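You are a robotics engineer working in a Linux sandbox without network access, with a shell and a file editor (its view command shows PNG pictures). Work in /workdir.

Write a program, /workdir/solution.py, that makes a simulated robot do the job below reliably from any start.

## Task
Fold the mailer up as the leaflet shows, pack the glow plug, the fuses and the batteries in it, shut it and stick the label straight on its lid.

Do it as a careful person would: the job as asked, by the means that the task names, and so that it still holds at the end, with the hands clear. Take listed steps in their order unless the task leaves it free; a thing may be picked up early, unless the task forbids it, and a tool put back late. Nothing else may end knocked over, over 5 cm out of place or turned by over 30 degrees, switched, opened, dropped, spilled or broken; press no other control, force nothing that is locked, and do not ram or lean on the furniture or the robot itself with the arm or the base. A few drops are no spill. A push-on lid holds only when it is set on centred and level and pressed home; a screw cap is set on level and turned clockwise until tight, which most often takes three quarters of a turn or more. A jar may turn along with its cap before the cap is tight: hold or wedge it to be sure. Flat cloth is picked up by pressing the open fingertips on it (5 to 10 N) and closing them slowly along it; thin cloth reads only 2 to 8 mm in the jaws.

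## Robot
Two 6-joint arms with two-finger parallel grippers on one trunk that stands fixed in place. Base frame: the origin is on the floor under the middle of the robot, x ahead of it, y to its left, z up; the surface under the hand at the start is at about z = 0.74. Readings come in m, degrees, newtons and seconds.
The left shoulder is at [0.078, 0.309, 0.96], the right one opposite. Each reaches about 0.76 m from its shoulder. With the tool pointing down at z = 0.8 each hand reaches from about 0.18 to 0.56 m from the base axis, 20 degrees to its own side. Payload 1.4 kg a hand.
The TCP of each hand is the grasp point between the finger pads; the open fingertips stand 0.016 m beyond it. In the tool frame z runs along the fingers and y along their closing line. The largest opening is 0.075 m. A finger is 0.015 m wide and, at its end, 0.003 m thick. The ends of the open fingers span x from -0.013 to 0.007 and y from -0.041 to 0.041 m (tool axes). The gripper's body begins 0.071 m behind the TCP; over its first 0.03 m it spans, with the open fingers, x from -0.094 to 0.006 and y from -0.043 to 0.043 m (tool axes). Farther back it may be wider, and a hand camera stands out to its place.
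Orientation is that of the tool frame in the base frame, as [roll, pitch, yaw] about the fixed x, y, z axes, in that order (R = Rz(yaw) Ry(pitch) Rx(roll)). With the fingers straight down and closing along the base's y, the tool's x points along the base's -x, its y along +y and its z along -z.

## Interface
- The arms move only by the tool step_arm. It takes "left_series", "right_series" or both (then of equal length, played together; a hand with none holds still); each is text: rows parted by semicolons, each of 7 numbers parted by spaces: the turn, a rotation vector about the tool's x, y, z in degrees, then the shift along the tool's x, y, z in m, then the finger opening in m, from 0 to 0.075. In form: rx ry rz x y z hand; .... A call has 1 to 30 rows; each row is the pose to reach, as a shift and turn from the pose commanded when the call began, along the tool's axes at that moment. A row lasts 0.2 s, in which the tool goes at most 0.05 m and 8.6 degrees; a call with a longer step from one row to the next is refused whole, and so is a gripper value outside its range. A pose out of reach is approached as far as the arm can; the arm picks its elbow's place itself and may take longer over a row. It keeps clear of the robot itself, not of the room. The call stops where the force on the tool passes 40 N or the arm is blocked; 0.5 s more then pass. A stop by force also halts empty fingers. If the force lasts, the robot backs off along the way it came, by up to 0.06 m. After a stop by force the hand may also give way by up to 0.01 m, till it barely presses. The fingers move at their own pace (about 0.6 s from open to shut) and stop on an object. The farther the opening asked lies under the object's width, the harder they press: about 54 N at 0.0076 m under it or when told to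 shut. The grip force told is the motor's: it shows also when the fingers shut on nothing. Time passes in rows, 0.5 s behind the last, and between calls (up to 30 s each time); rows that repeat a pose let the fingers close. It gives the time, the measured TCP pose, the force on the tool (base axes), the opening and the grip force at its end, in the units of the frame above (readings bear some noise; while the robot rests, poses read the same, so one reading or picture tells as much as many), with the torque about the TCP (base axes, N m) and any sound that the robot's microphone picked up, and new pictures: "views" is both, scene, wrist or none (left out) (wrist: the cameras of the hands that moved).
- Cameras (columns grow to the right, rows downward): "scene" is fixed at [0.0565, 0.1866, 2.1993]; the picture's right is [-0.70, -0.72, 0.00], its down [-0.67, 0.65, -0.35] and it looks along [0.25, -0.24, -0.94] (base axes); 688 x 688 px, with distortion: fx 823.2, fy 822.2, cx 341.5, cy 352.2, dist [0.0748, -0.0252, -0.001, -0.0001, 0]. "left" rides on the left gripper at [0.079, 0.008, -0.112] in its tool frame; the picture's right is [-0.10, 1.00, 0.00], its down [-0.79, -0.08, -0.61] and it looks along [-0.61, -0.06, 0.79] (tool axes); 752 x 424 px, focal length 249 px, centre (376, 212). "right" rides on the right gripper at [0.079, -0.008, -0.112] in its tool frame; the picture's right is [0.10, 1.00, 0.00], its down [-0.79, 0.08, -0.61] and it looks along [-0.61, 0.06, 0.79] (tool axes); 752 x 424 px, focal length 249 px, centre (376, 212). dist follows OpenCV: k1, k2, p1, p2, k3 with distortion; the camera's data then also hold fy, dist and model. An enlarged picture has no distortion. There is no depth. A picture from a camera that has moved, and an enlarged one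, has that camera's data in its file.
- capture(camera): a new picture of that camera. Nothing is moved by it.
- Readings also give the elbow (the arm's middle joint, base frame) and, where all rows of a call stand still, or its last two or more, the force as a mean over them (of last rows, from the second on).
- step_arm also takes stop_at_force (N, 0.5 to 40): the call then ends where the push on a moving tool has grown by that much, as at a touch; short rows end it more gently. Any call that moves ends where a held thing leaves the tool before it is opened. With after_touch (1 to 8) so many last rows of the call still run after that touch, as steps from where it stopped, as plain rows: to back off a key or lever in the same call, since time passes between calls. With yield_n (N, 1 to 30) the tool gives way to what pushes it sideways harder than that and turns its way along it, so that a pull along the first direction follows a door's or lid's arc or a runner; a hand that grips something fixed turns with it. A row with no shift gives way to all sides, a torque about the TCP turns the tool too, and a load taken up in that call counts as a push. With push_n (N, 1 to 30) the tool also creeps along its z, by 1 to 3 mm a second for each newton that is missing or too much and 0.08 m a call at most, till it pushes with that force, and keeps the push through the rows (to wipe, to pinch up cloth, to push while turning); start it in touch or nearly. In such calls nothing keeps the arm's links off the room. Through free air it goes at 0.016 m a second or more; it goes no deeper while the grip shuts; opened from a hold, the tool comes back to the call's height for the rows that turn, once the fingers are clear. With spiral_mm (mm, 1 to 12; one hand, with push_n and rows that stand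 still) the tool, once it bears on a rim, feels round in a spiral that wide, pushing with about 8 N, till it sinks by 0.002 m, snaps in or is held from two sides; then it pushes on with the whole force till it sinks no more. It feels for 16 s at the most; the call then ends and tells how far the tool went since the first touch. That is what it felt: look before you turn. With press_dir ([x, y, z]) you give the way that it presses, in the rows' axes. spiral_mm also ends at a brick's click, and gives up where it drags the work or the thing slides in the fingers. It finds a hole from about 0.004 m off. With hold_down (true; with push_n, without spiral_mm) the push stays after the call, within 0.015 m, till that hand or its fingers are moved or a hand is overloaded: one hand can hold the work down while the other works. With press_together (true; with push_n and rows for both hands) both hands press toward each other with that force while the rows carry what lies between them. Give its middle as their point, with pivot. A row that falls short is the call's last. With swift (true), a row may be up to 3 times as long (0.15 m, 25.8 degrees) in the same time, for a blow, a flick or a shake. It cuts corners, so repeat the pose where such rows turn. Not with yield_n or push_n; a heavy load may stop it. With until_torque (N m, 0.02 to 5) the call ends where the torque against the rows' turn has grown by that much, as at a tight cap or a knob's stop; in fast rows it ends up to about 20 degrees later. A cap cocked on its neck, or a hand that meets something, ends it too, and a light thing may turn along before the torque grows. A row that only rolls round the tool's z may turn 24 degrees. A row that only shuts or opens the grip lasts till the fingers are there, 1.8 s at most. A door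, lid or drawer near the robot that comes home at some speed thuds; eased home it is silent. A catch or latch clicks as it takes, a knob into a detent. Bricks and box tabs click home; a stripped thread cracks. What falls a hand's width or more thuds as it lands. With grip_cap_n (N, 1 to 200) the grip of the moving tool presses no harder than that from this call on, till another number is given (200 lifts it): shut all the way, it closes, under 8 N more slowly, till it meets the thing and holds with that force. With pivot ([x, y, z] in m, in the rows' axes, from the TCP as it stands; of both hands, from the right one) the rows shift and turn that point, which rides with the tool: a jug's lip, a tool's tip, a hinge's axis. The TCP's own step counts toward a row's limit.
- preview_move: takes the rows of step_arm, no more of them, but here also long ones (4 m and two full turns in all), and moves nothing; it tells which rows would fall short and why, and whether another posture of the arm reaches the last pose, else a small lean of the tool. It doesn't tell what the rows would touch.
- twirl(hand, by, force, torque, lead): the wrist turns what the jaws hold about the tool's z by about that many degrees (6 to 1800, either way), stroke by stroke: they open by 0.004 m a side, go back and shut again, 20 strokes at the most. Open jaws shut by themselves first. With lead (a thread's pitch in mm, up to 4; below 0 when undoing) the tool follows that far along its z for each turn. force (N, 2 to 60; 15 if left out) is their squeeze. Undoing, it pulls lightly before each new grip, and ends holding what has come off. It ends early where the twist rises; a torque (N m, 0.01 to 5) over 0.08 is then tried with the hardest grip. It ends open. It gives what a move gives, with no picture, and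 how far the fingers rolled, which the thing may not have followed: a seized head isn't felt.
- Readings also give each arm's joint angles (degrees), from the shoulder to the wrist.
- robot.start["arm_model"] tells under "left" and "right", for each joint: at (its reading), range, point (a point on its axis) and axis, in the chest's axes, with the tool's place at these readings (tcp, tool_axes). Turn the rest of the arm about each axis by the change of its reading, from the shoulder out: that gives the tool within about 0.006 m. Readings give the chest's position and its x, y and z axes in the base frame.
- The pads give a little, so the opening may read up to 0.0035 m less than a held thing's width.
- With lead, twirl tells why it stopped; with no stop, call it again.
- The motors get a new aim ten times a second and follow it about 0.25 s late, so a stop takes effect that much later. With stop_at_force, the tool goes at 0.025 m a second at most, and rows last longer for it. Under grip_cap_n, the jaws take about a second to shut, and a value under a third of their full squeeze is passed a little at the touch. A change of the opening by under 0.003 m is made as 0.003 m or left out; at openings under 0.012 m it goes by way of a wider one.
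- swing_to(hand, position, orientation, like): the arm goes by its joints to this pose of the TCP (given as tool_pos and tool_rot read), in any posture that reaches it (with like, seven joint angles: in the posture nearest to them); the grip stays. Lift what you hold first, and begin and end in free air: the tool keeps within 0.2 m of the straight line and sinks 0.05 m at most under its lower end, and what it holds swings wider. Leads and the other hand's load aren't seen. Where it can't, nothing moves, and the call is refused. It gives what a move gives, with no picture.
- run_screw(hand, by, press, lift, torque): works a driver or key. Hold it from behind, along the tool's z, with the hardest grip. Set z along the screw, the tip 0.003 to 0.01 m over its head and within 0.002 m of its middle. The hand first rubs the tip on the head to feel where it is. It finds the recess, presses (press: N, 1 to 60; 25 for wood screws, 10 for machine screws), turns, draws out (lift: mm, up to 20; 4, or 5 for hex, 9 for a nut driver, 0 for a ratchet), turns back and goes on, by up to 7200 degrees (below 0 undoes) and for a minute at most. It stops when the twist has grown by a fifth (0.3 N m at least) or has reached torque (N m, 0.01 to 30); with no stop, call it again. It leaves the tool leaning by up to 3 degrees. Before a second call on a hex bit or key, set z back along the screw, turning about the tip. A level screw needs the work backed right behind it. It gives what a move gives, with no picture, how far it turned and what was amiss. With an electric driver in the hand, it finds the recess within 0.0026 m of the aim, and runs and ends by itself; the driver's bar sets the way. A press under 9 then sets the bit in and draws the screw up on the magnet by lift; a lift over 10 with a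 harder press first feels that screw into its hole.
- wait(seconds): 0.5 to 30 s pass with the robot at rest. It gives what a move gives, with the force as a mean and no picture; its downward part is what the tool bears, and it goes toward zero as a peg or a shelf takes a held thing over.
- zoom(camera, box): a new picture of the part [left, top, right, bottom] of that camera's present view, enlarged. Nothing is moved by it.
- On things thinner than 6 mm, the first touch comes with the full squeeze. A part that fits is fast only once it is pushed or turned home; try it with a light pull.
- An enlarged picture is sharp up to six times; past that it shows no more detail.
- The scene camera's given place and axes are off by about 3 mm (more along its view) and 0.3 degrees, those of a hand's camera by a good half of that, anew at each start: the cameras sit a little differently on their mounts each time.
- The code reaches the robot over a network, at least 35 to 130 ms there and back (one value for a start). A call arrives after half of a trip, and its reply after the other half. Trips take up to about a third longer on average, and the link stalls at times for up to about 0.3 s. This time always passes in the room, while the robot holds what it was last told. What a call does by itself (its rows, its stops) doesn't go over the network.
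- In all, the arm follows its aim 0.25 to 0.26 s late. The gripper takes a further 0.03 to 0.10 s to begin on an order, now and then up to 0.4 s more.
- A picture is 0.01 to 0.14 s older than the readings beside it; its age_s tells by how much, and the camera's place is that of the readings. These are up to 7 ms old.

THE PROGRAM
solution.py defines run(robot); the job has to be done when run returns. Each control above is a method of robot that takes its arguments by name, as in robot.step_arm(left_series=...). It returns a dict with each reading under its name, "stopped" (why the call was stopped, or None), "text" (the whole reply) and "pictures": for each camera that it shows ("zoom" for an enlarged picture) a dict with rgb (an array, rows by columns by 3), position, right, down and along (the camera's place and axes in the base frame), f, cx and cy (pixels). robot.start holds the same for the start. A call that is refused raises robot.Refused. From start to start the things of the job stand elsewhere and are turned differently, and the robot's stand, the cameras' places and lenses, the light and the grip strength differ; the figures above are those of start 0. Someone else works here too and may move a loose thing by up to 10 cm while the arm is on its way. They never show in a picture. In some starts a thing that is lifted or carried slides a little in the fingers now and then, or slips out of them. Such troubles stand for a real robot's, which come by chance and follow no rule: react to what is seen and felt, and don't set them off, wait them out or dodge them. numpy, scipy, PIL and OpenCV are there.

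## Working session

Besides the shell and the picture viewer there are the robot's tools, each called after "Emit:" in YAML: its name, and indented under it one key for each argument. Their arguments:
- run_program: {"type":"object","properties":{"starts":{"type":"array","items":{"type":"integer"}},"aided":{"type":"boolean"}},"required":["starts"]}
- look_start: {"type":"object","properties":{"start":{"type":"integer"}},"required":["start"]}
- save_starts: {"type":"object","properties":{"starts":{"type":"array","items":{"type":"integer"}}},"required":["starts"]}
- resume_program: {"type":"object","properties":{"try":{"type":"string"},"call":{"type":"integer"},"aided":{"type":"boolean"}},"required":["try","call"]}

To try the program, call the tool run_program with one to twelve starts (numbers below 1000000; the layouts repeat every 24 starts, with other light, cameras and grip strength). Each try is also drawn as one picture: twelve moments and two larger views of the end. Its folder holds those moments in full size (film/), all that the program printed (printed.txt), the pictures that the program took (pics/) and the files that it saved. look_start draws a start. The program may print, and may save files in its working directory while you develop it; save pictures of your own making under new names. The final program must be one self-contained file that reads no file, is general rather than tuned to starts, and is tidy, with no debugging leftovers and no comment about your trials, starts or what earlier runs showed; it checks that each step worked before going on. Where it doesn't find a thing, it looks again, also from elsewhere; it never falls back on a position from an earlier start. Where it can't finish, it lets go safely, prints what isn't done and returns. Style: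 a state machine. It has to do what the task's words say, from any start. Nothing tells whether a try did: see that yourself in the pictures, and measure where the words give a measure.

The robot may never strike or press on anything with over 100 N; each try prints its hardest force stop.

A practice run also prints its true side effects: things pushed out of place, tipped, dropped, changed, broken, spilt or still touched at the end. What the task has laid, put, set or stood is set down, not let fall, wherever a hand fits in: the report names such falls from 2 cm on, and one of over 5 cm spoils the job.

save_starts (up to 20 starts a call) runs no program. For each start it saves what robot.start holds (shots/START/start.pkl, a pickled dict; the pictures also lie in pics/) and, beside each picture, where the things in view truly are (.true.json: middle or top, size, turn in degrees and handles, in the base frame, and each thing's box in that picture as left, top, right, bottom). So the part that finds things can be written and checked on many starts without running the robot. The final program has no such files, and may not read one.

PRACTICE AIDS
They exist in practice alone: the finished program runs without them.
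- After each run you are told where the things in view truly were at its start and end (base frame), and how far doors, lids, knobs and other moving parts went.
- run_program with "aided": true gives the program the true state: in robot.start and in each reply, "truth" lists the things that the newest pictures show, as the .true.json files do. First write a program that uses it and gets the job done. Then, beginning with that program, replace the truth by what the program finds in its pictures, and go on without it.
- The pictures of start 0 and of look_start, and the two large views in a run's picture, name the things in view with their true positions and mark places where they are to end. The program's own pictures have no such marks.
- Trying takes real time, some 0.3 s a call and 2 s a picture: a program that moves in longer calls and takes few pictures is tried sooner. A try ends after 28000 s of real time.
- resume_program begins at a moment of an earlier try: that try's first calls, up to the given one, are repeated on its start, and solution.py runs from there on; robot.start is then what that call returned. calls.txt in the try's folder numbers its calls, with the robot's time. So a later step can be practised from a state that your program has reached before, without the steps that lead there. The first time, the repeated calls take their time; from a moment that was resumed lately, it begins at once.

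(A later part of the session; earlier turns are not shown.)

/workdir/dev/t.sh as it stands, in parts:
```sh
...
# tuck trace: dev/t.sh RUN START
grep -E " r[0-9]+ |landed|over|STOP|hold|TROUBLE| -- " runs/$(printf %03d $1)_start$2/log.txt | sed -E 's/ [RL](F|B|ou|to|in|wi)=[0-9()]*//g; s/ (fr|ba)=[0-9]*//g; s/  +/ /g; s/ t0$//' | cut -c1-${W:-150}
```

```bash
cd /workdir && sed -n '/^class Prise/,/^class /p' src/38_moves.py; grep -H " prise \| prised \|TROUBLE raise" runs/14[235]_*/log.txt | sed -E 's/runs\/14._start//; s/\/log.txt//; s/ +/ /g; s/\|.*//' | cut -c1-110 | awk -F: '{n[$1]++; a[$1]=a[$1] "\n" $0} END {for (k in n) if (n[k]>4) print a[k]}' | head -90
```

```text
class Prise(Bend):
    """Lifts a flat panel with one hand: one finger bears on the card behind the crease, and the other grips the edge."""

    def __init__(self, angles, panel, x, camera):
        super().__init__(angles, panel, panel, None, 0)
        away = AWAY[panel]
        edge = away * (OUTLINE[panel] @ away[:2]).max() + [x, 0, HALF]
        self.first, self.width = pose(edge + away * (5 - OPEN / 2), attitude(camera, (bearing(away), 2.2))), OPEN

    def pose(self, angle):
        away = AWAY[self.panel]
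        pivot = self.first[:3, 3] - away * (self.width / 2 + 1.5) + UP * HALF
        R = turn(np.cross(away, UP) * (angle - self.start) / 1.1)
        return pose(pivot - R @ pivot, R) @ self.first

    def opening(self, angle):
        return OPEN


class Lift(Bend):

216:249.9 prise l [-35.5 247.2 -1.2] aim [-35. 244.5 1.4] F [-1.4 -0.1 16.7] w 63.5 
216:257.8 prised l [-35.5 231.8 12.4] aim [-35.5 241. 19.6] F [-2.4 -0.6 15.3] w 38.8 
216:264.3 prise l [-34.3 250.4 -0.4] aim [-35. 244.5 1.4] F [-1.9 0.7 14.4] w 62.3 
216:272.3 prised l [-34.6 241.1 12.8] aim [-34.3 244.3 20. ] F [-0.7 2.9 13.2] w 38.6 
216:278.2 prise l [-32.6 251.1 -0.1] aim [-35. 244.5 1.4] F [-2.1 0.9 13.2] w 61.7 
216:286.0 prised l [-33.3 241.1 14.9] aim [-32.6 245. 20.2] F [-2.8 2.1 15.7] w 47.3 
216:291.9 prise l [-31.4 251.4 -0.5] aim [-35. 244.5 1.4] F [-1.6 1.4 15. ] w 62.5 
216:300.2 prised l [-32.5 241.5 15.1] aim [-31.4 245.2 20.1] F [-2.2 2.7 16.6] w 42.6 
216:327.9 prise l [-35.4 -84.5 0.2] aim [-35. -82.3 1.4] F [-0.1 -0. 17.1] w 64.6 
216:335.7 prised l [-34.7 -70.3 15.4] aim [-35.4 -78.1 21.4] F [ 3. -0.6 12.5] w 40.9 
216:341.9 prise l [-33.7 -88.7 0.8] aim [-35. -82.3 1.4] F [-0.7 -1. 16.1] w 62.3 
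216:350.1 prised l [-34.8 -81.2 19.8] aim [-33.7 -82.5 21.3] F [ 2.6 -1.4 16.7] w 53.4 

218:333.7 prise l [-39.7 244.9 4. ] aim [-35. 244.5 1.4] F [ 0.4 0.9 17.8] w 63.8 
218:341.8 prised l [-39.4 230.9 19.1] aim [-39.7 238.6 25. ] F [-1. 0.5 15.6] w 39.1 
218:347.7 prise l [-39.6 249.8 4. ] aim [-35. 244.5 1.4] F [-0. 2.6 22. ] w 62.9 
218:355.5 prised l [-39.3 244.5 23. ] aim [-39.6 243.6 24.6] F [-1. 2.8 16.8] w 47.8 
218:361.2 prise l [-39.9 253.8 4.4] aim [-35. 244.5 1.4] F [-0.7 4.3 21.6] w 61.9 
218:365.6 prised l [-39.6 243.8 20.8] aim [-39.9 247.7 24.8] F [-0.9 1.7 17.2] w 45.6 
218:371.6 prise l [-39.5 253.2 4.1] aim [-35. 244.5 1.4] F [-1.2 3.8 22.2] w 61.9 
218:379.4 prised l [-38.9 244.2 21.6] aim [-39.5 247.1 24.5] F [-1.7 2.1 16.8] w 40.3 
218:413.3 prise l [-37.1 -82.1 4.9] aim [-35. -82.3 1.4] F [-0.6 0.8 19.3] w 64.1 
218:421.1 prised l [-35.9 -71. 18.7] aim [-37.1 -75.8 25.9] F [ 2.5 -2.1 14.3] w 40.6 
218:427.9 prise l [-36.4 -85.8 4.8] aim [-35. -82.3 1.4] F [-1.5 1.3 18.6] w 61.9 
218:435.7 prised l [-34.7 -78.8 23.4] aim [-36.4 -79.8 25.2] F [ 2.7 -2. 16.2] w 53.0 

219:203.1 prise l [-34.5 244.2 1.7] aim [-35. 244.5 1.4] F [ 0.8 1.7 20.9] w 65.9 
219:211.0 prised l [-34.8 228.5 17. ] aim [-34.5 237.7 23.3] F [-0.3 0.2 15.8] w 47.7 
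219:217.1 prise l [-34.4 248.1 2.2] aim [-35. 244.5 1.4] F [-1.7 0.8 17.5] w 64.0 
219:225.0 prised l [-34.3 240.8 17.7] aim [-34.4 241.8 23.2] F [-0.5 1. 14.1] w 47.4 
219:231.7 prise l [-34.5 252.2 2.3] aim [-35. 244.5 1.4] F [-1.8 1.6 16.7] w 60.8 
219:235.8 prised l [-35. 241.5 17.3] aim [-34.5 246.3 22.3] F [-1.6 1.8 15.5] w 45.4 
219:242.4 prise l [-33.9 252.9 2.6] aim [-35. 244.5 1.4] F [-1.3 2.1 16.5] w 61.1 
219:247.1 prised l [-34.3 240.3 16. ] aim [-33.9 246.9 22.7] F [-2.3 1.1 17.7] w 42.9 
219:281.4 prise l [-35.3 -84.6 2.2] aim [-35. -82.3 1.4] F [ 1.2 0.1 20.9] w 65.0 
219:289.4 prised l [-33.7 -73.8 17.5] aim [-35.3 -78.2 23.5] F [ 2. -1. 18.9] w 45.8 
219:295.7 prise l [-33.5 -88.9 2.6] aim [-35. -82.3 1.4] F [-1.2 -1.3 16. ] w 63.0 
219:300.0 prised l [-32.7 -80.7 20. ] aim [-33.5 -82.7 23.3] F [ 1.2 -1.3 18. ] w 52.2 

221:165.3 prise l [-35.4 246.8 2.4] aim [-35. 244.5 1.4] F [ 0.2 0.2 18.8] w 62.7 
221:173.5 prised l [-35.1 233. 16.9] aim [-35.4 240.7 23. ] F [-2.8 1.6 15. ] w 38.6 
221:179.5 prise l [-34.5 251.2 3.2] aim [-35. 244.5 1.4] F [ 2.6 1.4 15.9] w 62.4 
221:187.3 prised l [-35.5 244.9 20.2] aim [-34.5 245. 23.7] F [-1.7 3.5 17.1] w 47.3 
221:193.3 prise l [-34.8 255.3 3.5] aim [-35. 244.5 1.4] F [ 1.4 2.9 14.4] w 61.6 
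221:197.5 prised l [-36. 245.4 18.8] aim [-34.8 249.3 23.7] F [-1.2 2.3 16.4] w 45.1 
221:203.5 prise l [-35.3 255.2 3.4] aim [-35. 244.5 1.4] F [ 0.4 3.2 14.2] w 61.6 
221:209.4 prised l [-36.5 243.9 18.8] aim [-35.3 249.1 23.7] F [-3.2 2.4 17.1] w 40.3 
221:273.1 prise l [-34.7 -83.4 2.8] aim [-35. -82.3 1.4] F [ 1.6 -3. 19.3] w 64.7 
221:281.3 prised l [-33. -68.4 16.7] aim [-34.7 -77. 24. ] F [ 0.8 -1.1 13.2] w 39.2 
221:287.6 prise l [-33. -86.3 2.9] aim [-35. -82.3 1.4] F [-0.1 -1.3 16.9] w 62.2 
221:295.4 prised l [-32.4 -79.9 21.4] aim [-33. -80.2 23.4] F [ 2.9 -2.7 14.5] w 53.8 

236:324.6 prise l [-36.8 246.8 -0.1] aim [-35. 244.5 1.4] F [ 2.1 0.2 19.9] w 63.1 
236:332.4 prised l [-39.4 233.3 14.3] aim [-36.8 240.6 20.6] F [-2.3 2.6 14.5] w 40.7 
236:338.8 prise l [-36.6 250.4 0.9] aim [-35. 244.5 1.4] F [ 1.6 1.7 12.4] w 62.3 
236:346.6 prised l [-39.8 246.7 17.5] aim [-36.6 244.2 21.4] F [-3.3 3.7 14.8] w 47.9 
236:352.6 prise l [-37.9 257.4 1.6] aim [-35. 244.5 1.4] F [ 1.4 3.5 12.5] w 61.6 
236:356.9 prised l [-40.5 247.2 16.9] aim [-37.9 251.4 21.9] F [-0.8 2.2 16.9] w 45.4 
236:363.1 prise l [-38.6 256.3 1.7] aim [-35. 244.5 1.4] F [-0.1 3.7 13.4] w 61.6 
236:367.8 prised l [-41.3 244.9 15.8] aim [-38.6 250.2 21.9] F [-1.3 3.2 15.5] w 43.0 
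236:459.7 prise l [-33.5 -84.1 1.2] aim [-35. -82.3 1.4] F [-1.8 0.7 19.6] w 63.7 
236:467.5 prised l [-31.4 -69.9 16.2] aim [-33.5 -77.8 22.1] F [ 1. -0.9 12. ] w 38.9 
236:474.6 prise l [-33.2 -86.7 1.9] aim [-35. -82.3 1.4] F [-0.6 0.6 15.2] w 62.2 
236:482.4 prised l [-31. -79.5 21.1] aim [-33.1 -80.6 22.4] F [ 1.6 -3.3 15.5] w 54.5 

238:215.3 prise l [-35. 246.8 2.4] aim [-35. 244.5 1.4] F [ 0.1 -0.8 19.4] w 63.2 
238:223.0 prised l [-36. 233.3 17.6] aim [-35. 240.6 23.2] F [-1.2 1.1 14.9] w 39.8 
238:229.1 prise l [-34.7 252. 2.7] aim [-35. 244.5 1.4] F [ 2.7 0.9 14.2] w 62.3 
238:236.9 prised l [-36.1 241.2 18.2] aim [-34.7 245.9 23.2] F [-2.4 1.8 15.1] w 42.0 
238:242.8 prise l [-35.2 254.5 3.3] aim [-35. 244.5 1.4] F [ 1.1 2.6 14.5] w 61.4 
238:250.6 prised l [-36.6 245.7 19.8] aim [-35.2 248.4 23.5] F [-1.9 2.4 17.3] w 47.8 
238:256.7 prise l [-35.9 254.3 3.1] aim [-35. 244.5 1.4] F [ 2.2 3.1 15.3] w 61.6 
238:261.5 prised l [-37.3 242.7 19.7] aim [-35.9 248.2 23.3] F [-2.7 2.3 17.2] w 43.7 
238:329.8 prise l [-37. -84.1 1.9] aim [-35. -82.3 1.4] F [-1.8 1. 20. ] w 63.5 
238:337.6 prised l [-35.3 -71.3 16.2] aim [-37. -77.9 22.7] F [ 1.4 -1.2 15.3] w 41.8 
238:343.9 prise l [-36. -86.7 2.1] aim [-35. -82.3 1.4] F [-1.6 0.1 16.5] w 62.3 
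238:351.7 prised l [-34.2 -79.8 19.8] aim [-36. -80.6 22.6] F [ 2.2 -2.8 16.5] w 54.2 

260:313.6 prise l [-36.7 246.7 -0.1] aim [-35. 244.5 1.4] F [ 0.3 1.5 18.5] w 64.0 
260:321.4 prised l [-39.7 231.7 13.4] aim [-36.7 240.4 20.9] F [-1.9 0.9 14.4] w 40.3 
260:327.6 prise l [-36.4 250. 0.5] aim [-35. 244.5 1.4] F [-0.1 1.1 12.7] w 63.7 
260:335.5 prised l [-40.5 242.8 14.8] aim [-36.4 243.7 21.5] F [-2.4 2.1 14.5] w 42.6 
260:341.2 prise l [-36.9 256.9 1.7] aim [-35. 244.5 1.4] F [ 1. 3.2 12.9] w 61.4 
260:348.9 prised l [-40.5 247.6 15.9] aim [-36.9 250.9 21.9] F [-2.2 4. 15.4] w 47.0 
260:354.7 prise l [-37.7 257.5 2. ] aim [-35. 244.5 1.4] F [ 1.4 1.9 12.8] w 61.8 
260:358.8 prised l [-41.2 246.7 15.8] aim [-37.7 251.4 22.3] F [-2.5 3.2 14.3] w 42.6 
260:477.5 prise l [-33.1 -85.1 1.8] aim [-35. -82.3 1.4] F [ 0.6 -2.1 19.4] w 64.6 
260:485.2 prised l [-31. -71.3 18.1] aim [-33.1 -78.7 23. ] F [ 2.1 -1.1 13.1] w 43.5 
260:491.4 prise l [-32.2 -89.3 1.9] aim [-35. -82.3 1.4] F [ 1. -1.2 16.7] w 62.7 
```

```bash
cd /workdir && python3 dev/mk.py && python3 dev/lint.py; grep -n -i "LOG\|REP(\|dev_\|debug\|trial\|start [0-9]\|open(" solution.py | grep -v "^.*OPEN" | head; wc -l solution.py; head -40 solution.py; cp solution.py /tmp/solution_147.py; rm -rf /tmp/src_147; cp -r src /tmp/src_147
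```

```text
unused arg plausible picture
unused arg plausible C
unused arg plausible T
unused arg distance T
unused arg opening angle
unused arg opening angle
unused arg opening angle
unused arg outcome angle
attrs never read set()
lines 2826 longest 140 over140 0
["            print('Stopped:', reason)", "            print('Not done:', work)", "            print('The hands are not clear:', trouble)"]
558:        self.log = np.log(cv2.GaussianBlur(self.rgb.astype(np.float32), (0, 0), 0.8) + 10)
559:        self.light = self.log.mean(2)
560:        self.warmth = self.log[..., 0] - self.log[..., 2]
582:        green = (self.log[..., 0] - self.log[..., 1]) / np.maximum(self.warmth, 0.01)
883:        tint = picture.log[..., ::2] - picture.log[..., 1:2]
905:        mask = cv2.morphologyEx(self.mask(picture).astype(np.uint8), cv2.MORPH_CLOSE, np.ones((7, 7), np.uint8))
2826 solution.py
"""Folds a roll-end mailer, packs three cartons in it, shuts it and labels it.

Lengths are in millimetres, angles in degrees and forces in newtons; heights count from the table top.
The mailer's frame has its origin under the middle of the base, +y towards the lid and +x to the right.
A hand's pose is that of the middle of its fingertips, with the tool's axes.
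"""
import re
from collections import Counter
from itertools import product, takewhile

import cv2
import numpy as np
from scipy.ndimage import map_coordinates
from scipy.spatial import cKDTree
from scipy.spatial.transform import Rotation

TABLE_Z = 740.0
UP = np.array([0.0, 0.0, 1.0])
HANDS = ('left', 'right')


class Trouble(Exception):
    """A step did not go as it should."""


class OutOfReach(Trouble):
    """A hand cannot get to where a step needs it."""

    def __init__(self, arm):
        super().__init__('the %s hand cannot reach its place' % arm.name)


# ---------------------------------------------------------------- geometry

def sin(a):
    return np.sin(np.radians(a))


def cos(a):
    return np.cos(np.radians(a))
```

Emit:
run_program:
  starts: [1056,1057,1058,1059,1060,1061,1062,1063,1064,1065,1066,1067]

```text
start 1056: the program ran to its end; ended at 1314 s after 893 calls; force stops 0; side effects: none; picture: runs/147_start1056/film.png
truly, at the start (base frame, m): mailer middle [0.489, -0.136, 0.741], turned -125.0 degrees; glow plug middle [0.439, 0.194, 0.749], turned -45.0 degrees; mailer inside top [0.493, -0.139, 0.743], turned -125.0 degrees; fuses middle [0.422, 0.079, 0.748], turned 117.0 degrees; batteries middle [0.548, 0.236, 0.748], turned -57.0 degrees; label middle [0.449, -0.469, 0.815], turned -60.0 degrees; mailer right front ear middle [0.355, -0.182, 0.741], turned to -0.0 degrees (shut 90.0, open 0.0); mailer right wall top middle [0.401, -0.263, 0.741], turned to 0.0 degrees (shut 90.0, open 0.0); mailer right inner wall middle [0.382, -0.289, 0.741], turned to 0.0 degrees (shut 90.0, open 0.0); mailer right outer wall middle [0.419, -0.237, 0.741], turned to -0.0 degrees (shut 90.0, open 0.0); mailer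 front wall middle [0.42, -0.087, 0.741], turned to 0.0 degrees (shut 90.0, open 0.0); mailer right back ear middle [0.493, -0.279, 0.741], turned to 0.0 degrees (shut 90.0, open 0.0); mailer back wall middle [0.56, -0.185, 0.741], turned to -0.0 degrees (shut 90.0, open 0.0); label feeder middle [0.484, -0.448, 0.777], turned -60.0 degrees; mailer right lid wing middle [0.57, -0.319, 0.741], turned to 0.0 degrees (shut 90.0, open 0.0); mailer left front ear middle [0.486, 0.006, 0.741], turned to -0.0 degrees (shut 90.0, open 0.0)
truly, at the end (base frame, m): mailer middle [0.443, -0.164, 0.741], turned -91.0 degrees; label middle [0.443, -0.164, 0.799], turned -91.0 degrees; label feeder middle [0.484, -0.448, 0.777], turned -60.0 degrees; mailer right wall top middle [0.441, -0.254, 0.8], turned to 80.6 degrees (shut 90.0, open 0.0); mailer right outer wall middle [0.441, -0.258, 0.771], turned to 89.6 degrees (shut 90.0, open 0.0); mailer right inner wall middle [0.441, -0.251, 0.772], turned to 98.6 degrees (shut 90.0, open 0.0); mailer left wall top middle [0.446, -0.074, 0.799], turned to 92.7 degrees (shut 90.0, open 0.0); mailer left outer wall middle [0.446, -0.071, 0.771], turned to 89.5 degrees (shut 90.0, open 0.0); mailer left inner wall middle [0.446, -0.078, 0.771], turned to 86.6 degrees (shut 90.0, open 0.0); mailer front wall middle [0.387, -0.163, 0.77], turned to 89.4 degrees (shut 90.0, open 0.0); mailer lid middle [0.444, -0.164, 0.797], turned to 91.5 degrees (shut 90.0, open 0.0); mailer back wall middle [0.499, -0.166, 0.771], turned to 90.9 degrees (shut 90.0, open 0.0)
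truly, parts that move: mailer right front ear turns from 90 (shut) to 0 (open) degrees: -0 at the start, -1.5 to 154 on the way, 89.5 at the end; mailer right wall top turns from 90 (shut) to 0 (open) degrees: 0 at the start, 0 to 99.1 on the way, 80.6 at the end; mailer right inner wall turns from 90 (shut) to 0 (open) degrees: 0 at the start, -1 to 107.4 on the way, 98.6 at the end; mailer right outer wall turns from 90 (shut) to 0 (open) degrees: -0 at the start, -0 to 90.4 on the way, 89.6 at the end; mailer front wall turns from 90 (shut) to 0 (open) degrees: 0 at the start, 0 to 135.1 on the way, 89.4 at the end; mailer right back ear turns from 90 (shut) to 0 (open) degrees: 0 at the start, 0 to 134.6 on the way, 89.5 at the end; mailer back wall turns from 90 (shut) to 0 (open) degrees: -0 at the start, -0 to 132.6 on the way, 90.9 at the end; mailer right lid wing turns from 90 (shut) to 0 (open) degrees: 0 at the start, 0 to 168.2 on the way, 95.3 at the end

start 1057: the program ran to its end; ended at 1413 s after 940 calls; force stops 0; side effects: none; picture: runs/147_start1057/film.png
truly, at the start (base frame, m): mailer middle [0.558, 0.131, 0.741], turned 53.0 degrees; glow plug middle [0.566, 0.414, 0.749], turned 141.0 degrees; mailer inside top [0.554, 0.133, 0.743], turned 53.0 degrees; fuses middle [0.433, 0.421, 0.748], turned 69.0 degrees; batteries middle [0.298, 0.352, 0.748], turned 57.0 degrees; label middle [0.406, -0.225, 0.815], turned -120.0 degrees; mailer tuck flap middle [0.358, 0.281, 0.741], turned to -0.0 degrees (shut 90.0, open 0.0); mailer lid middle [0.422, 0.233, 0.741], turned to -0.0 degrees (shut 90.0, open 0.0); mailer left lid wing middle [0.359, 0.15, 0.741], turned to 0.0 degrees (shut 90.0, open 0.0);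 mailer left back ear middle [0.421, 0.089, 0.741], turned to 0.0 degrees (shut 90.0, open 0.0); mailer left inner wall middle [0.446, -0.018, 0.741], turned to 0.0 degrees (shut 90.0, open 0.0); mailer left wall top middle [0.465, 0.007, 0.741], turned to 0.0 degrees (shut 90.0, open 0.0); mailer left outer wall middle [0.484, 0.033, 0.741], turned to -0.0 degrees (shut 90.0, open 0.0); mailer right lid wing middle [0.483, 0.316, 0.741], turned to 0.0 degrees (shut 90.0, open 0.0); mailer back wall middle [0.489, 0.182, 0.741], turned to -0.0 degrees (shut 90.0, open 0.0); label feeder middle [0.441, -0.245, 0.777], turned -120.0 degrees
truly, at the end (base frame, m): label middle [0.419, -0.012, 0.799], turned -90.0 degrees; label feeder middle [0.441, -0.245, 0.777], turned -120.0 degrees; mailer right wall top middle [0.417, -0.104, 0.8], turned to 82.1 degrees (shut 90.0, open 0.0); mailer left wall top middle [0.423, 0.076, 0.8], turned to 85.0 degrees (shut 90.0, open 0.0); mailer right outer wall middle [0.417, -0.107, 0.771], turned to 89.6 degrees (shut 90.0, open 0.0); mailer left outer wall middle [0.423, 0.08, 0.771], turned to 89.5 degrees (shut 90.0, open 0.0); mailer right inner wall middle [0.417, -0.1, 0.772], turned to 97.1 degrees (shut 90.0, open 0.0); mailer left inner wall middle [0.423, 0.072, 0.772], turned to 94.3 degrees (shut 90.0, open 0.0); mailer left lid wing middle [0.423, 0.065, 0.776], turned to 99.1 degrees (shut 90.0, open 0.0); mailer front wall middle [0.363, -0.012, 0.77], turned to 89.4 degrees (shut 90.0, open 0.0); mailer tuck flap middle [0.366, -0.012, 0.769], turned to 88.0 degrees (shut 90.0, open 0.0); mailer lid middle [0.421, -0.014, 0.797], turned to 91.5 degrees (shut 90.0, open 0.0); mailer back wall middle [0.476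, -0.016, 0.771], turned to 90.9 degrees (shut 90.0, open 0.0)
truly, parts that move: mailer tuck flap turns from 90 (shut) to 0 (open) degrees: -0 at the start, -0 to 115.1 on the way, 88 at the end; mailer lid turns from 90 (shut) to 0 (open) degrees: -0 at the start, -10.3 to 91.5 on the way, 91.5 at the end; mailer left lid wing turns from 90 (shut) to 0 (open) degrees: 0 at the start, 0 to 172 on the way, 99.1 at the end; mailer left back ear turns from 90 (shut) to 0 (open) degrees: 0 at the start, -0.1 to 141.8 on the way, 89.5 at the end; mailer left inner wall turns from 90 (shut) to 0 (open) degrees: 0 at the start, -1.2 to 106.8 on the way, 94.3 at the end; mailer left wall top turns from 90 (shut) to 0 (open) degrees: 0 at the start, 0 to 99.7 on the way, 85 at the end; mailer left outer wall turns from 90 (shut) to 0 (open) degrees: -0 at the start, -0 to 90.5 on the way, 89.5 at the end; mailer right lid wing turns from 90 (shut) to 0 (open) degrees: 0 at the start, -0.1 to 170.8 on the way, 97.7 at the end

start 1058: the program ran to its end; ended at 1573 s after 1093 calls; force stops 0; side effects: none; picture: runs/147_start1058/film.png
truly, at the start (base frame, m): mailer middle [0.394, -0.058, 0.741], turned 161.0 degrees; glow plug middle [0.403, 0.253, 0.749], turned 15.0 degrees; mailer inside top [0.393, -0.062, 0.743], turned 161.0 degrees; fuses middle [0.613, 0.18, 0.748], turned -26.0 degrees; batteries middle [0.492, 0.097, 0.748], turned 112.0 degrees; label middle [0.308, -0.466, 0.815], turned -89.0 degrees; mailer lid middle [0.338, -0.218, 0.741], turned to -0.0 degrees (shut 90.0, open 0.0); mailer back wall middle [0.366, -0.139, 0.741], turned to -0.0 degrees (shut 90.0, open 0.0); mailer left lid wing middle [0.435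, -0.253, 0.741], turned to 0.0 degrees (shut 90.0, open 0.0); mailer right lid wing middle [0.24, -0.185, 0.741], turned to 0.0 degrees (shut 90.0, open 0.0); mailer tuck flap middle [0.311, -0.294, 0.741], turned to -0.0 degrees (shut 90.0, open 0.0); mailer left back ear middle [0.474, -0.176, 0.741], turned to 0.0 degrees (shut 90.0, open 0.0); mailer right back ear middle [0.258, -0.1, 0.741], turned to 0.0 degrees (shut 90.0, open 0.0); mailer left outer wall middle [0.51, -0.099, 0.741], turned to -0.0 degrees (shut 90.0, open 0.0); mailer right outer wall middle [0.278, -0.018, 0.741], turned to -0.0 degrees (shut 90.0, open 0.0); mailer left wall top middle [0.54, -0.11, 0.741], turned to 0.0 degrees (shut 90.0, open 0.0)
truly, at the end (base frame, m): mailer middle [0.432, -0.122, 0.741], turned -89.0 degrees; label middle [0.439, -0.12, 0.799], turned -89.0 degrees; label feeder middle [0.35, -0.467, 0.777], turned -88.0 degrees; mailer right wall top middle [0.433, -0.212, 0.8], turned to 81.7 degrees (shut 90.0, open 0.0); mailer left wall top middle [0.431, -0.032, 0.8], turned to 82.0 degrees (shut 90.0, open 0.0); mailer right outer wall middle [0.433, -0.215, 0.771], turned to 89.6 degrees (shut 90.0, open 0.0); mailer left outer wall middle [0.431, -0.028, 0.771], turned to 89.6 degrees (shut 90.0, open 0.0); mailer right inner wall middle [0.433, -0.208, 0.772], turned to 97.5 degrees (shut 90.0, open 0.0); mailer left inner wall middle [0.431, -0.035, 0.772], turned to 97.2 degrees (shut 90.0, open 0.0); mailer front wall middle [0.375, -0.123, 0.77], turned to 89.4 degrees (shut 90.0, open 0.0); mailer lid middle [0.433, -0.122, 0.797], turned to 91.5 degrees (shut 90.0, open 0.0); mailer back wall middle [0.488, -0.121, 0.771], turned to 90.9 degrees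 (shut 90.0, open 0.0)
truly, parts that move: mailer lid turns from 90 (shut) to 0 (open) degrees: -0 at the start, -11.6 to 91.5 on the way, 91.5 at the end; mailer back wall turns from 90 (shut) to 0 (open) degrees: -0 at the start, -0 to 129.1 on the way, 90.9 at the end; mailer left lid wing turns from 90 (shut) to 0 (open) degrees: 0 at the start, 0 to 172 on the way, 98.8 at the end; mailer right lid wing turns from 90 (shut) to 0 (open) degrees: 0 at the start, 0 to 172 on the way, 99.6 at the end; mailer tuck flap turns from 90 (shut) to 0 (open) degrees: -0 at the start, -0 to 115.4 on the way, 88 at the end; mailer left back ear turns from 90 (shut) to 0 (open) degrees: 0 at the start, 0 to 144 on the way, 89.5 at the end; mailer right back ear turns from 90 (shut) to 0 (open) degrees: 0 at the start, 0 to 142.7 on the way, 89.5 at the end; mailer left outer wall turns from 90 (shut) to 0 (open) degrees: -0 at the start, -0 to 90.5 on the way, 89.6 at the end

start 1059: the program ran to its end; ended at 1228 s after 862 calls; force stops 0; side effects: none; picture: runs/147_start1059/film.png
truly, at the start (base frame, m): mailer middle [0.463, 0.122, 0.741], turned -92.0 degrees; glow plug middle [0.383, 0.494, 0.749], turned -162.0 degrees; mailer inside top [0.467, 0.122, 0.743], turned -92.0 degrees; fuses middle [0.605, 0.341, 0.748], turned -20.0 degrees; batteries middle [0.557, 0.425, 0.748], turned 69.0 degrees; label middle [0.534, -0.277, 0.815], turned -101.0 degrees; mailer right front ear middle [0.375, 0.01, 0.741], turned to -0.0 degrees (shut 90.0, open 0.0); mailer right wall top middle [0.458, -0.032, 0.741], turned to 0.0 degrees (shut 90.0, open 0.0); mailer right inner wall middle [0.457, -0.064, 0.741], turned to 0.0 degrees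 (shut 90.0, open 0.0); mailer right outer wall middle [0.459, 0.0, 0.741], turned to -0.0 degrees (shut 90.0, open 0.0); mailer front wall middle [0.377, 0.125, 0.741], turned to 0.0 degrees (shut 90.0, open 0.0); mailer left front ear middle [0.382, 0.24, 0.741], turned to -0.0 degrees (shut 90.0, open 0.0); mailer left wall top middle [0.467, 0.277, 0.741], turned to 0.0 degrees (shut 90.0, open 0.0); mailer left outer wall middle [0.466, 0.245, 0.741], turned to -0.0 degrees (shut 90.0, open 0.0); mailer left inner wall middle [0.468, 0.309, 0.741], turned to 0.0 degrees (shut 90.0, open 0.0); mailer right back ear middle [0.543, 0.005, 0.741], turned to 0.0 degrees (shut 90.0, open 0.0)
truly, at the end (base frame, m): mailer middle [0.423, -0.009, 0.741], turned -88.0 degrees; label middle [0.426, -0.006, 0.799], turned -87.0 degrees; mailer left wall top middle [0.42, 0.081, 0.799], turned to 90.9 degrees (shut 90.0, open 0.0); mailer right wall top middle [0.426, -0.099, 0.8], turned to 80.8 degrees (shut 90.0, open 0.0); mailer left outer wall middle [0.42, 0.085, 0.771], turned to 89.5 degrees (shut 90.0, open 0.0); mailer left inner wall middle [0.42, 0.077, 0.771], turned to 88.4 degrees (shut 90.0, open 0.0); mailer right outer wall middle [0.426, -0.102, 0.771], turned to 89.6 degrees (shut 90.0, open 0.0); mailer right inner wall middle [0.426, -0.095, 0.772], turned to 98.4 degrees (shut 90.0, open 0.0); label feeder middle [0.574, -0.285, 0.777], turned -101.0 degrees; mailer front wall middle [0.366, -0.011, 0.77], turned to 89.4 degrees (shut 90.0, open 0.0); mailer tuck flap middle [0.369, -0.011, 0.769], turned to 88.0 degrees (shut 90.0, open 0.0); mailer lid middle [0.424, -0.009, 0.797], turned to 91.5 degrees (shut 90.0, open 0.0); mailer back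 wall middle [0.479, -0.007, 0.771], turned to 90.9 degrees (shut 90.0, open 0.0)
truly, parts that move: mailer right front ear turns from 90 (shut) to 0 (open) degrees: -0 at the start, -8.1 to 153 on the way, 89.5 at the end; mailer right wall top turns from 90 (shut) to 0 (open) degrees: 0 at the start, 0 to 99 on the way, 80.8 at the end; mailer right inner wall turns from 90 (shut) to 0 (open) degrees: 0 at the start, -1 to 105.1 on the way, 98.4 at the end; mailer right outer wall turns from 90 (shut) to 0 (open) degrees: -0 at the start, -0.2 to 90.4 on the way, 89.6 at the end; mailer front wall turns from 90 (shut) to 0 (open) degrees: 0 at the start, 0 to 138.7 on the way, 89.4 at the end; mailer left front ear turns from 90 (shut) to 0 (open) degrees: -0 at the start, -8.1 to 144.7 on the way, 89.5 at the end; mailer left wall top turns from 90 (shut) to 0 (open) degrees: 0 at the start, 0 to 99.5 on the way, 90.9 at the end; mailer left outer wall turns from 90 (shut) to 0 (open) degrees: -0 at the start, -0 to 90.5 on the way, 89.5 at the end

start 1060: the program ran to its end; ended at 1376 s after 870 calls; force stops 0; side effects: none; picture: runs/147_start1060/film.png
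truly, at the start (base frame, m): mailer middle [0.427, 0.033, 0.741], turned -82.0 degrees; glow plug middle [0.591, 0.281, 0.749], turned -61.0 degrees; mailer inside top [0.431, 0.033, 0.743], turned -82.0 degrees; fuses middle [0.608, 0.382, 0.748], turned -158.0 degrees; batteries middle [0.464, 0.356, 0.748], turned -18.0 degrees; label middle [0.554, -0.31, 0.815], turned -119.0 degrees; label feeder middle [0.59, -0.33, 0.777], turned -119.0 degrees; mailer right inner wall middle [0.453, -0.152, 0.741], turned to 0.0 degrees (shut 90.0, open 0.0); mailer right front ear middle [0.359, -0.092, 0.741], turned to -0.0 degrees (shut 90.0, open 0.0); mailer right wall top middle [0.448, -0.12, 0.741], turned to 0.0 degrees (shut 90.0, open 0.0); mailer left inner wall middle [0.401, 0.218, 0.741], turned to 0.0 degrees (shut 90.0, open 0.0); mailer right outer wall middle [0.444, -0.088, 0.741], turned to -0.0 degrees (shut 90.0, open 0.0); mailer left wall top middle [0.406, 0.186, 0.741], turned to 0.0 degrees (shut 90.0, open 0.0)
truly, at the end (base frame, m): label middle [0.42, -0.01, 0.799], turned -90.0 degrees; mailer left wall top middle [0.418, 0.081, 0.799], turned to 93.5 degrees (shut 90.0, open 0.0); mailer right wall top middle [0.415, -0.1, 0.8], turned to 81.3 degrees (shut 90.0, open 0.0); mailer left outer wall middle [0.418, 0.084, 0.771], turned to 89.5 degrees (shut 90.0, open 0.0); mailer left inner wall middle [0.418, 0.077, 0.771], turned to 85.8 degrees (shut 90.0, open 0.0); mailer right outer wall middle [0.415, -0.103, 0.771], turned to 89.6 degrees (shut 90.0, open 0.0); mailer left lid wing middle [0.418, 0.069, 0.776], turned to 100.0 degrees (shut 90.0, open 0.0); mailer right inner wall middle [0.415, -0.096, 0.772], turned to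 97.9 degrees (shut 90.0, open 0.0); label feeder middle [0.59, -0.33, 0.777], turned -119.0 degrees; mailer front wall middle [0.359, -0.009, 0.77], turned to 89.4 degrees (shut 90.0, open 0.0); mailer lid middle [0.417, -0.01, 0.797], turned to 91.5 degrees (shut 90.0, open 0.0)
truly, parts that move: mailer right inner wall turns from 90 (shut) to 0 (open) degrees: 0 at the start, -1.5 to 107.1 on the way, 97.9 at the end; mailer right front ear turns from 90 (shut) to 0 (open) degrees: -0 at the start, -2.6 to 154.5 on the way, 89.5 at the end; mailer right wall top turns from 90 (shut) to 0 (open) degrees: 0 at the start, 0 to 99.6 on the way, 81.3 at the end; mailer left inner wall turns from 90 (shut) to 0 (open) degrees: 0 at the start, -1.2 to 110.3 on the way, 85.8 at the end; mailer right outer wall turns from 90 (shut) to 0 (open) degrees: -0 at the start, -0 to 90.4 on the way, 89.6 at the end; mailer left wall top turns from 90 (shut) to 0 (open) degrees: 0 at the start, 0 to 99.5 on the way, 93.5 at the end; mailer right back ear turns from 90 (shut) to 0 (open) degrees: 0 at the start, -0.6 to 134.9 on the way, 89.5 at the end; mailer front wall turns from 90 (shut) to 0 (open) degrees: -0 at the start, -0 to 135.8 on the way, 89.4 at the end

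start 1061: the program ran to its end; ended at 1172 s after 821 calls; force stops 0; side effects: none; picture: runs/147_start1061/film.png
truly, at the start (base frame, m): mailer middle [0.384, -0.03, 0.741], turned -87.0 degrees; glow plug middle [0.316, 0.297, 0.749], turned -17.0 degrees; mailer inside top [0.388, -0.03, 0.743], turned -87.0 degrees; fuses middle [0.569, 0.198, 0.748], turned -48.0 degrees; batteries middle [0.426, 0.321, 0.748], turned -30.0 degrees; label middle [0.497, -0.377, 0.815], turned -55.0 degrees; mailer front wall middle [0.298, -0.035, 0.741], turned to 0.0 degrees (shut 90.0, open 0.0); mailer right front ear middle [0.306, -0.149, 0.741], turned to -0.0 degrees (shut 90.0, open 0.0); mailer right outer wall middle [0.391, -0.152, 0.741], turned to -0.0 degrees (shut 90.0, open 0.0); mailer right wall top middle [0.392, -0.185, 0.741], turned to 0.0 degrees (shut 90.0, open 0.0); mailer left front ear middle [0.293, 0.08, 0.741], turned to -0.0 degrees (shut 90.0, open 0.0); mailer right inner wall middle [0.394, -0.216, 0.741], turned to 0.0 degrees (shut 90.0, open 0.0); mailer left outer wall middle [0.377, 0.092, 0.741], turned to -0.0 degrees (shut 90.0, open 0.0); mailer back wall middle [0.469, -0.025, 0.741], turned to -0.0 degrees (shut 90.0, open 0.0); mailer right back ear middle [0.474, -0.14, 0.741], turned to 0.0 degrees (shut 90.0, open 0.0); mailer left wall top middle [0.375, 0.125, 0.741], turned to 0.0 degrees (shut 90.0, open 0.0)
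truly, at the end (base frame, m): label middle [0.425, -0.09, 0.799], turned -89.0 degrees; mailer left wall top middle [0.425, 0.002, 0.799], turned to 93.7 degrees (shut 90.0, open 0.0); mailer right wall top middle [0.426, -0.179, 0.8], turned to 80.8 degrees (shut 90.0, open 0.0); label feeder middle [0.531, -0.354, 0.777], turned -55.0 degrees; mailer left outer wall middle [0.425, 0.005, 0.771], turned to 89.5 degrees (shut 90.0, open 0.0); mailer right outer wall middle [0.426, -0.182, 0.771], turned to 89.6 degrees (shut 90.0, open 0.0); mailer left inner wall middle [0.425, -0.002, 0.771], turned to 85.6 degrees (shut 90.0, open 0.0); mailer right inner wall middle [0.426, -0.175, 0.772], turned to 98.4 degrees (shut 90.0, open 0.0); mailer left lid wing middle [0.426, -0.01, 0.776], turned to 98.9 degrees (shut 90.0, open 0.0); mailer front wall middle [0.369, -0.089, 0.77], turned to 89.4 degrees (shut 90.0, open 0.0); mailer tuck flap middle [0.372, -0.089, 0.769], turned to 88.0 degrees (shut 90.0, open 0.0); mailer lid middle [0.426, -0.088, 0.797], turned to 91.5 degrees (shut 90.0, open 0.0); mailer back wall middle [0.481, -0.088, 0.771], turned to 90.9 degrees (shut 90.0, open 0.0)
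truly, parts that move: mailer front wall turns from 90 (shut) to 0 (open) degrees: 0 at the start, 0 to 139 on the way, 89.4 at the end; mailer right front ear turns from 90 (shut) to 0 (open) degrees: -0 at the start, -8.8 to 151.3 on the way, 89.5 at the end; mailer right outer wall turns from 90 (shut) to 0 (open) degrees: -0 at the start, -0 to 90.5 on the way, 89.6 at the end; mailer right wall top turns from 90 (shut) to 0 (open) degrees: 0 at the start, 0 to 99.1 on the way, 80.8 at the end; mailer left front ear turns from 90 (shut) to 0 (open) degrees: -0 at the start, -8.8 to 166 on the way, 89.5 at the end; mailer right inner wall turns from 90 (shut) to 0 (open) degrees: 0 at the start, -1.6 to 107.9 on the way, 98.4 at the end; mailer left outer wall turns from 90 (shut) to 0 (open) degrees: -0 at the start, -0 to 90.5 on the way, 89.5 at the end; mailer back wall turns from 90 (shut) to 0 (open) degrees: -0 at the start, -0 to 133 on the way, 90.9 at the end

start 1062: the program ran to its end; ended at 1338 s after 921 calls; force stops 0; side effects: none; picture: runs/147_start1062/film.png
truly, at the start (base frame, m): mailer middle [0.42, 0.133, 0.741], turned -82.0 degrees; glow plug middle [0.54, 0.469, 0.749], turned 23.0 degrees; mailer inside top [0.424, 0.134, 0.743], turned -82.0 degrees; fuses middle [0.516, 0.375, 0.748], turned -113.0 degrees; batteries middle [0.414, 0.4, 0.748], turned -17.0 degrees; label middle [0.397, -0.261, 0.815], turned -102.0 degrees; mailer right front ear middle [0.352, 0.008, 0.741], turned to -0.0 degrees (shut 90.0, open 0.0); mailer left inner wall middle [0.395, 0.318, 0.741], turned to 0.0 degrees (shut 90.0, open 0.0); mailer front wall middle [0.336, 0.122, 0.741], turned to 0.0 degrees (shut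 90.0, open 0.0); mailer left wall top middle [0.399, 0.287, 0.741], turned to 0.0 degrees (shut 90.0, open 0.0); mailer left outer wall middle [0.403, 0.255, 0.741], turned to -0.0 degrees (shut 90.0, open 0.0); mailer right outer wall middle [0.437, 0.012, 0.741], turned to -0.0 degrees (shut 90.0, open 0.0); mailer left front ear middle [0.321, 0.235, 0.741], turned to -0.0 degrees (shut 90.0, open 0.0); mailer right wall top middle [0.441, -0.02, 0.741], turned to 0.0 degrees (shut 90.0, open 0.0); mailer right inner wall middle [0.446, -0.052, 0.741], turned to 0.0 degrees (shut 90.0, open 0.0); mailer left back ear middle [0.488, 0.258, 0.741], turned to 0.0 degrees (shut 90.0, open 0.0)
truly, at the end (base frame, m): mailer middle [0.416, -0.009, 0.741], turned -90.0 degrees; label middle [0.419, -0.008, 0.799], turned -89.0 degrees; label feeder middle [0.437, -0.269, 0.777], turned -102.0 degrees; mailer right wall top middle [0.417, -0.099, 0.8], turned to 80.7 degrees (shut 90.0, open 0.0); mailer left wall top middle [0.416, 0.081, 0.8], turned to 83.7 degrees (shut 90.0, open 0.0); mailer right outer wall middle [0.417, -0.103, 0.771], turned to 89.6 degrees (shut 90.0, open 0.0); mailer left outer wall middle [0.416, 0.084, 0.771], turned to 89.6 degrees (shut 90.0, open 0.0); mailer right inner wall middle [0.417, -0.096, 0.772], turned to 98.5 degrees (shut 90.0, open 0.0); mailer left inner wall middle [0.416, 0.077, 0.772], turned to 95.5 degrees (shut 90.0, open 0.0); mailer left lid wing middle [0.417, 0.07, 0.776], turned to 98.8 degrees (shut 90.0, open 0.0); mailer front wall middle [0.36, -0.009, 0.77], turned to 89.4 degrees (shut 90.0, open 0.0); mailer tuck flap middle [0.363, -0.009, 0.769], turned to 88.0 degrees (shut 90.0, open 0.0); mailer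 lid middle [0.417, -0.009, 0.797], turned to 91.5 degrees (shut 90.0, open 0.0); mailer back wall middle [0.472, -0.009, 0.771], turned to 90.9 degrees (shut 90.0, open 0.0)
truly, parts that move: mailer right front ear turns from 90 (shut) to 0 (open) degrees: -0 at the start, -3 to 152.3 on the way, 89.5 at the end; mailer left inner wall turns from 90 (shut) to 0 (open) degrees: 0 at the start, -1.2 to 109.1 on the way, 95.5 at the end; mailer front wall turns from 90 (shut) to 0 (open) degrees: 0 at the start, 0 to 136.1 on the way, 89.4 at the end; mailer left wall top turns from 90 (shut) to 0 (open) degrees: 0 at the start, 0 to 99.6 on the way, 83.7 at the end; mailer left outer wall turns from 90 (shut) to 0 (open) degrees: -0 at the start, -0 to 90.5 on the way, 89.6 at the end; mailer right outer wall turns from 90 (shut) to 0 (open) degrees: -0 at the start, -0 to 90.5 on the way, 89.6 at the end; mailer left front ear turns from 90 (shut) to 0 (open) degrees: -0 at the start, -3 to 154 on the way, 89.5 at the end; mailer right wall top turns from 90 (shut) to 0 (open) degrees: 0 at the start, -0.3 to 98.2 on the way, 80.7 at the end

start 1063: the program ran to its end; ended at 1319 s after 908 calls; force stops 0; side effects: none; picture: runs/147_start1063/film.png
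truly, at the start (base frame, m): mailer middle [0.54, 0.047, 0.741], turned 91.0 degrees; glow plug middle [0.742, 0.394, 0.749], turned 34.0 degrees; mailer inside top [0.536, 0.047, 0.743], turned 91.0 degrees; fuses middle [0.532, 0.533, 0.748], turned -133.0 degrees; batteries middle [0.464, 0.328, 0.748], turned -53.0 degrees; label middle [0.489, -0.276, 0.815], turned -121.0 degrees; mailer tuck flap middle [0.291, 0.043, 0.741], turned to -0.0 degrees (shut 90.0, open 0.0); mailer left lid wing middle [0.372, -0.059, 0.741], turned to 0.0 degrees (shut 90.0, open 0.0); mailer right lid wing middle [0.368, 0.148, 0.741], turned to 0.0 degrees (shut 90.0, open 0.0); mailer lid middle [0.371, 0.045, 0.741], turned to -0.0 degrees (shut 90.0, open 0.0); mailer right back ear middle [0.454, 0.161, 0.741], turned to 0.0 degrees (shut 90.0, open 0.0); mailer left back ear middle [0.458, -0.069, 0.741], turned to 0.0 degrees (shut 90.0, open 0.0); mailer right inner wall middle [0.537, 0.234, 0.741], turned to 0.0 degrees (shut 90.0, open 0.0); mailer back wall middle [0.455, 0.046, 0.741], turned to -0.0 degrees (shut 90.0, open 0.0); mailer right wall top middle [0.538, 0.202, 0.741], turned to 0.0 degrees (shut 90.0, open 0.0); mailer right outer wall middle [0.538, 0.17, 0.741], turned to -0.0 degrees (shut 90.0, open 0.0)
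truly, at the end (base frame, m): label middle [0.423, -0.005, 0.799], turned -89.0 degrees; label feeder middle [0.524, -0.297, 0.777], turned -121.0 degrees; mailer right wall top middle [0.422, -0.099, 0.8], turned to 86.3 degrees (shut 90.0, open 0.0); mailer left wall top middle [0.422, 0.082, 0.8], turned to 83.5 degrees (shut 90.0, open 0.0); mailer right outer wall middle [0.422, -0.102, 0.771], turned to 89.5 degrees (shut 90.0, open 0.0); mailer left outer wall middle [0.422, 0.085, 0.771], turned to 89.6 degrees (shut 90.0, open 0.0); mailer right inner wall middle [0.422, -0.095, 0.771], turned to 93.0 degrees (shut 90.0, open 0.0); mailer left inner wall middle [0.422, 0.078, 0.772], turned to 95.8 degrees (shut 90.0, open 0.0); mailer right lid wing middle [0.422, -0.087, 0.776], turned to 98.9 degrees (shut 90.0, open 0.0); mailer front wall middle [0.365, -0.008, 0.77], turned to 89.4 degrees (shut 90.0, open 0.0); mailer lid middle [0.422, -0.008, 0.797], turned to 91.5 degrees (shut 90.0, open 0.0); mailer back wall middle [0.478, -0.009, 0.771], turned to 90.9 degrees (shut 90.0, open 0.0)
truly, parts that move: mailer tuck flap turns from 90 (shut) to 0 (open) degrees: -0 at the start, -0 to 115.1 on the way, 88 at the end; mailer left lid wing turns from 90 (shut) to 0 (open) degrees: 0 at the start, 0 to 172 on the way, 99 at the end; mailer right lid wing turns from 90 (shut) to 0 (open) degrees: 0 at the start, 0 to 172 on the way, 98.9 at the end; mailer lid turns from 90 (shut) to 0 (open) degrees: -0 at the start, -9.1 to 91.5 on the way, 91.5 at the end; mailer right back ear turns from 90 (shut) to 0 (open) degrees: 0 at the start, -0.3 to 143.4 on the way, 89.5 at the end; mailer left back ear turns from 90 (shut) to 0 (open) degrees: 0 at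 the start, -0.3 to 141.6 on the way, 89.5 at the end; mailer right inner wall turns from 90 (shut) to 0 (open) degrees: 0 at the start, -1.1 to 106.2 on the way, 93 at the end; mailer back wall turns from 90 (shut) to 0 (open) degrees: -0 at the start, -0 to 134.3 on the way, 90.9 at the end

start 1064: the program ran to its end; ended at 1287 s after 906 calls; force stops 0; side effects: none; picture: runs/147_start1064/film.png
truly, at the start (base frame, m): mailer middle [0.489, 0.07, 0.741], turned -57.0 degrees; glow plug middle [0.306, 0.317, 0.749], turned 172.0 degrees; mailer inside top [0.493, 0.072, 0.743], turned -57.0 degrees; fuses middle [0.286, 0.387, 0.748], turned 160.0 degrees; batteries middle [0.539, 0.416, 0.748], turned 125.0 degrees; label middle [0.512, -0.274, 0.815], turned -52.0 degrees; mailer left inner wall middle [0.387, 0.226, 0.741], turned to 0.0 degrees (shut 90.0, open 0.0); mailer left wall top middle [0.405, 0.199, 0.741], turned to 0.0 degrees (shut 90.0, open 0.0); mailer left outer wall middle [0.422, 0.172, 0.741], turned to -0.0 degrees (shut 90.0, open 0.0); mailer left front ear middle [0.356, 0.12, 0.741], turned to -0.0 degrees (shut 90.0, open 0.0); mailer front wall middle [0.418, 0.023, 0.741], turned to 0.0 degrees (shut 90.0, open 0.0); mailer left back ear middle [0.497, 0.212, 0.741], turned to 0.0 degrees (shut 90.0, open 0.0); mailer right front ear middle [0.482, -0.073, 0.741], turned to -0.0 degrees (shut 90.0, open 0.0); mailer left lid wing middle [0.576, 0.249, 0.741], turned to 0.0 degrees (shut 90.0, open 0.0); mailer right outer wall middle [0.556, -0.033, 0.741], turned to -0.0 degrees (shut 90.0, open 0.0); mailer back wall middle [0.561, 0.116, 0.741], turned to -0.0 degrees (shut 90.0, open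 0.0)
truly, at the end (base frame, m): mailer middle [0.43, -0.087, 0.741], turned -91.0 degrees; label middle [0.429, -0.087, 0.799], turned -90.0 degrees; mailer right wall top middle [0.428, -0.177, 0.8], turned to 81.5 degrees (shut 90.0, open 0.0); mailer left wall top middle [0.432, 0.003, 0.799], turned to 92.7 degrees (shut 90.0, open 0.0); mailer right outer wall middle [0.428, -0.18, 0.771], turned to 89.6 degrees (shut 90.0, open 0.0); mailer left outer wall middle [0.432, 0.007, 0.771], turned to 89.5 degrees (shut 90.0, open 0.0); mailer right inner wall middle [0.428, -0.173, 0.772], turned to 97.8 degrees (shut 90.0, open 0.0); mailer left inner wall middle [0.432, 0.0, 0.771], turned to 86.5 degrees (shut 90.0, open 0.0); mailer left lid wing middle [0.433, -0.008, 0.776], turned to 98.9 degrees (shut 90.0, open 0.0); label feeder middle [0.544, -0.249, 0.777], turned -52.0 degrees; mailer front wall middle [0.373, -0.085, 0.77], turned to 89.4 degrees (shut 90.0, open 0.0); mailer tuck flap middle [0.376, -0.085, 0.769], turned to 88.0 degrees (shut 90.0, open 0.0); mailer lid middle [0.431, -0.087, 0.797], turned to 91.5 degrees (shut 90.0, open 0.0); mailer back wall middle [0.486, -0.088, 0.771], turned to 90.9 degrees (shut 90.0, open 0.0)
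truly, parts that move: mailer left inner wall turns from 90 (shut) to 0 (open) degrees: 0 at the start, -1 to 108.8 on the way, 86.5 at the end; mailer left wall top turns from 90 (shut) to 0 (open) degrees: 0 at the start, 0 to 99.4 on the way, 92.7 at the end; mailer left outer wall turns from 90 (shut) to 0 (open) degrees: -0 at the start, -0 to 90.5 on the way, 89.5 at the end; mailer left front ear turns from 90 (shut) to 0 (open) degrees: -0 at the start, -11.4 to 167.7 on the way, 89.5 at the end; mailer front wall turns from 90 (shut) to 0 (open) degrees: 0 at the start, 0 to 140.3 on the way, 89.4 at the end; mailer left back ear turns from 90 (shut) to 0 (open) degrees: 0 at the start, 0 to 142.1 on the way, 89.5 at the end; mailer right front ear turns from 90 (shut) to 0 (open) degrees: -0 at the start, -11.4 to 154.5 on the way, 89.5 at the end; mailer left lid wing turns from 90 (shut) to 0 (open) degrees: 0 at the start, 0 to 172 on the way, 98.9 at the end

start 1065: the program ran to its end; ended at 1324 s after 905 calls; force stops 0; side effects: none; picture: runs/147_start1065/film.png
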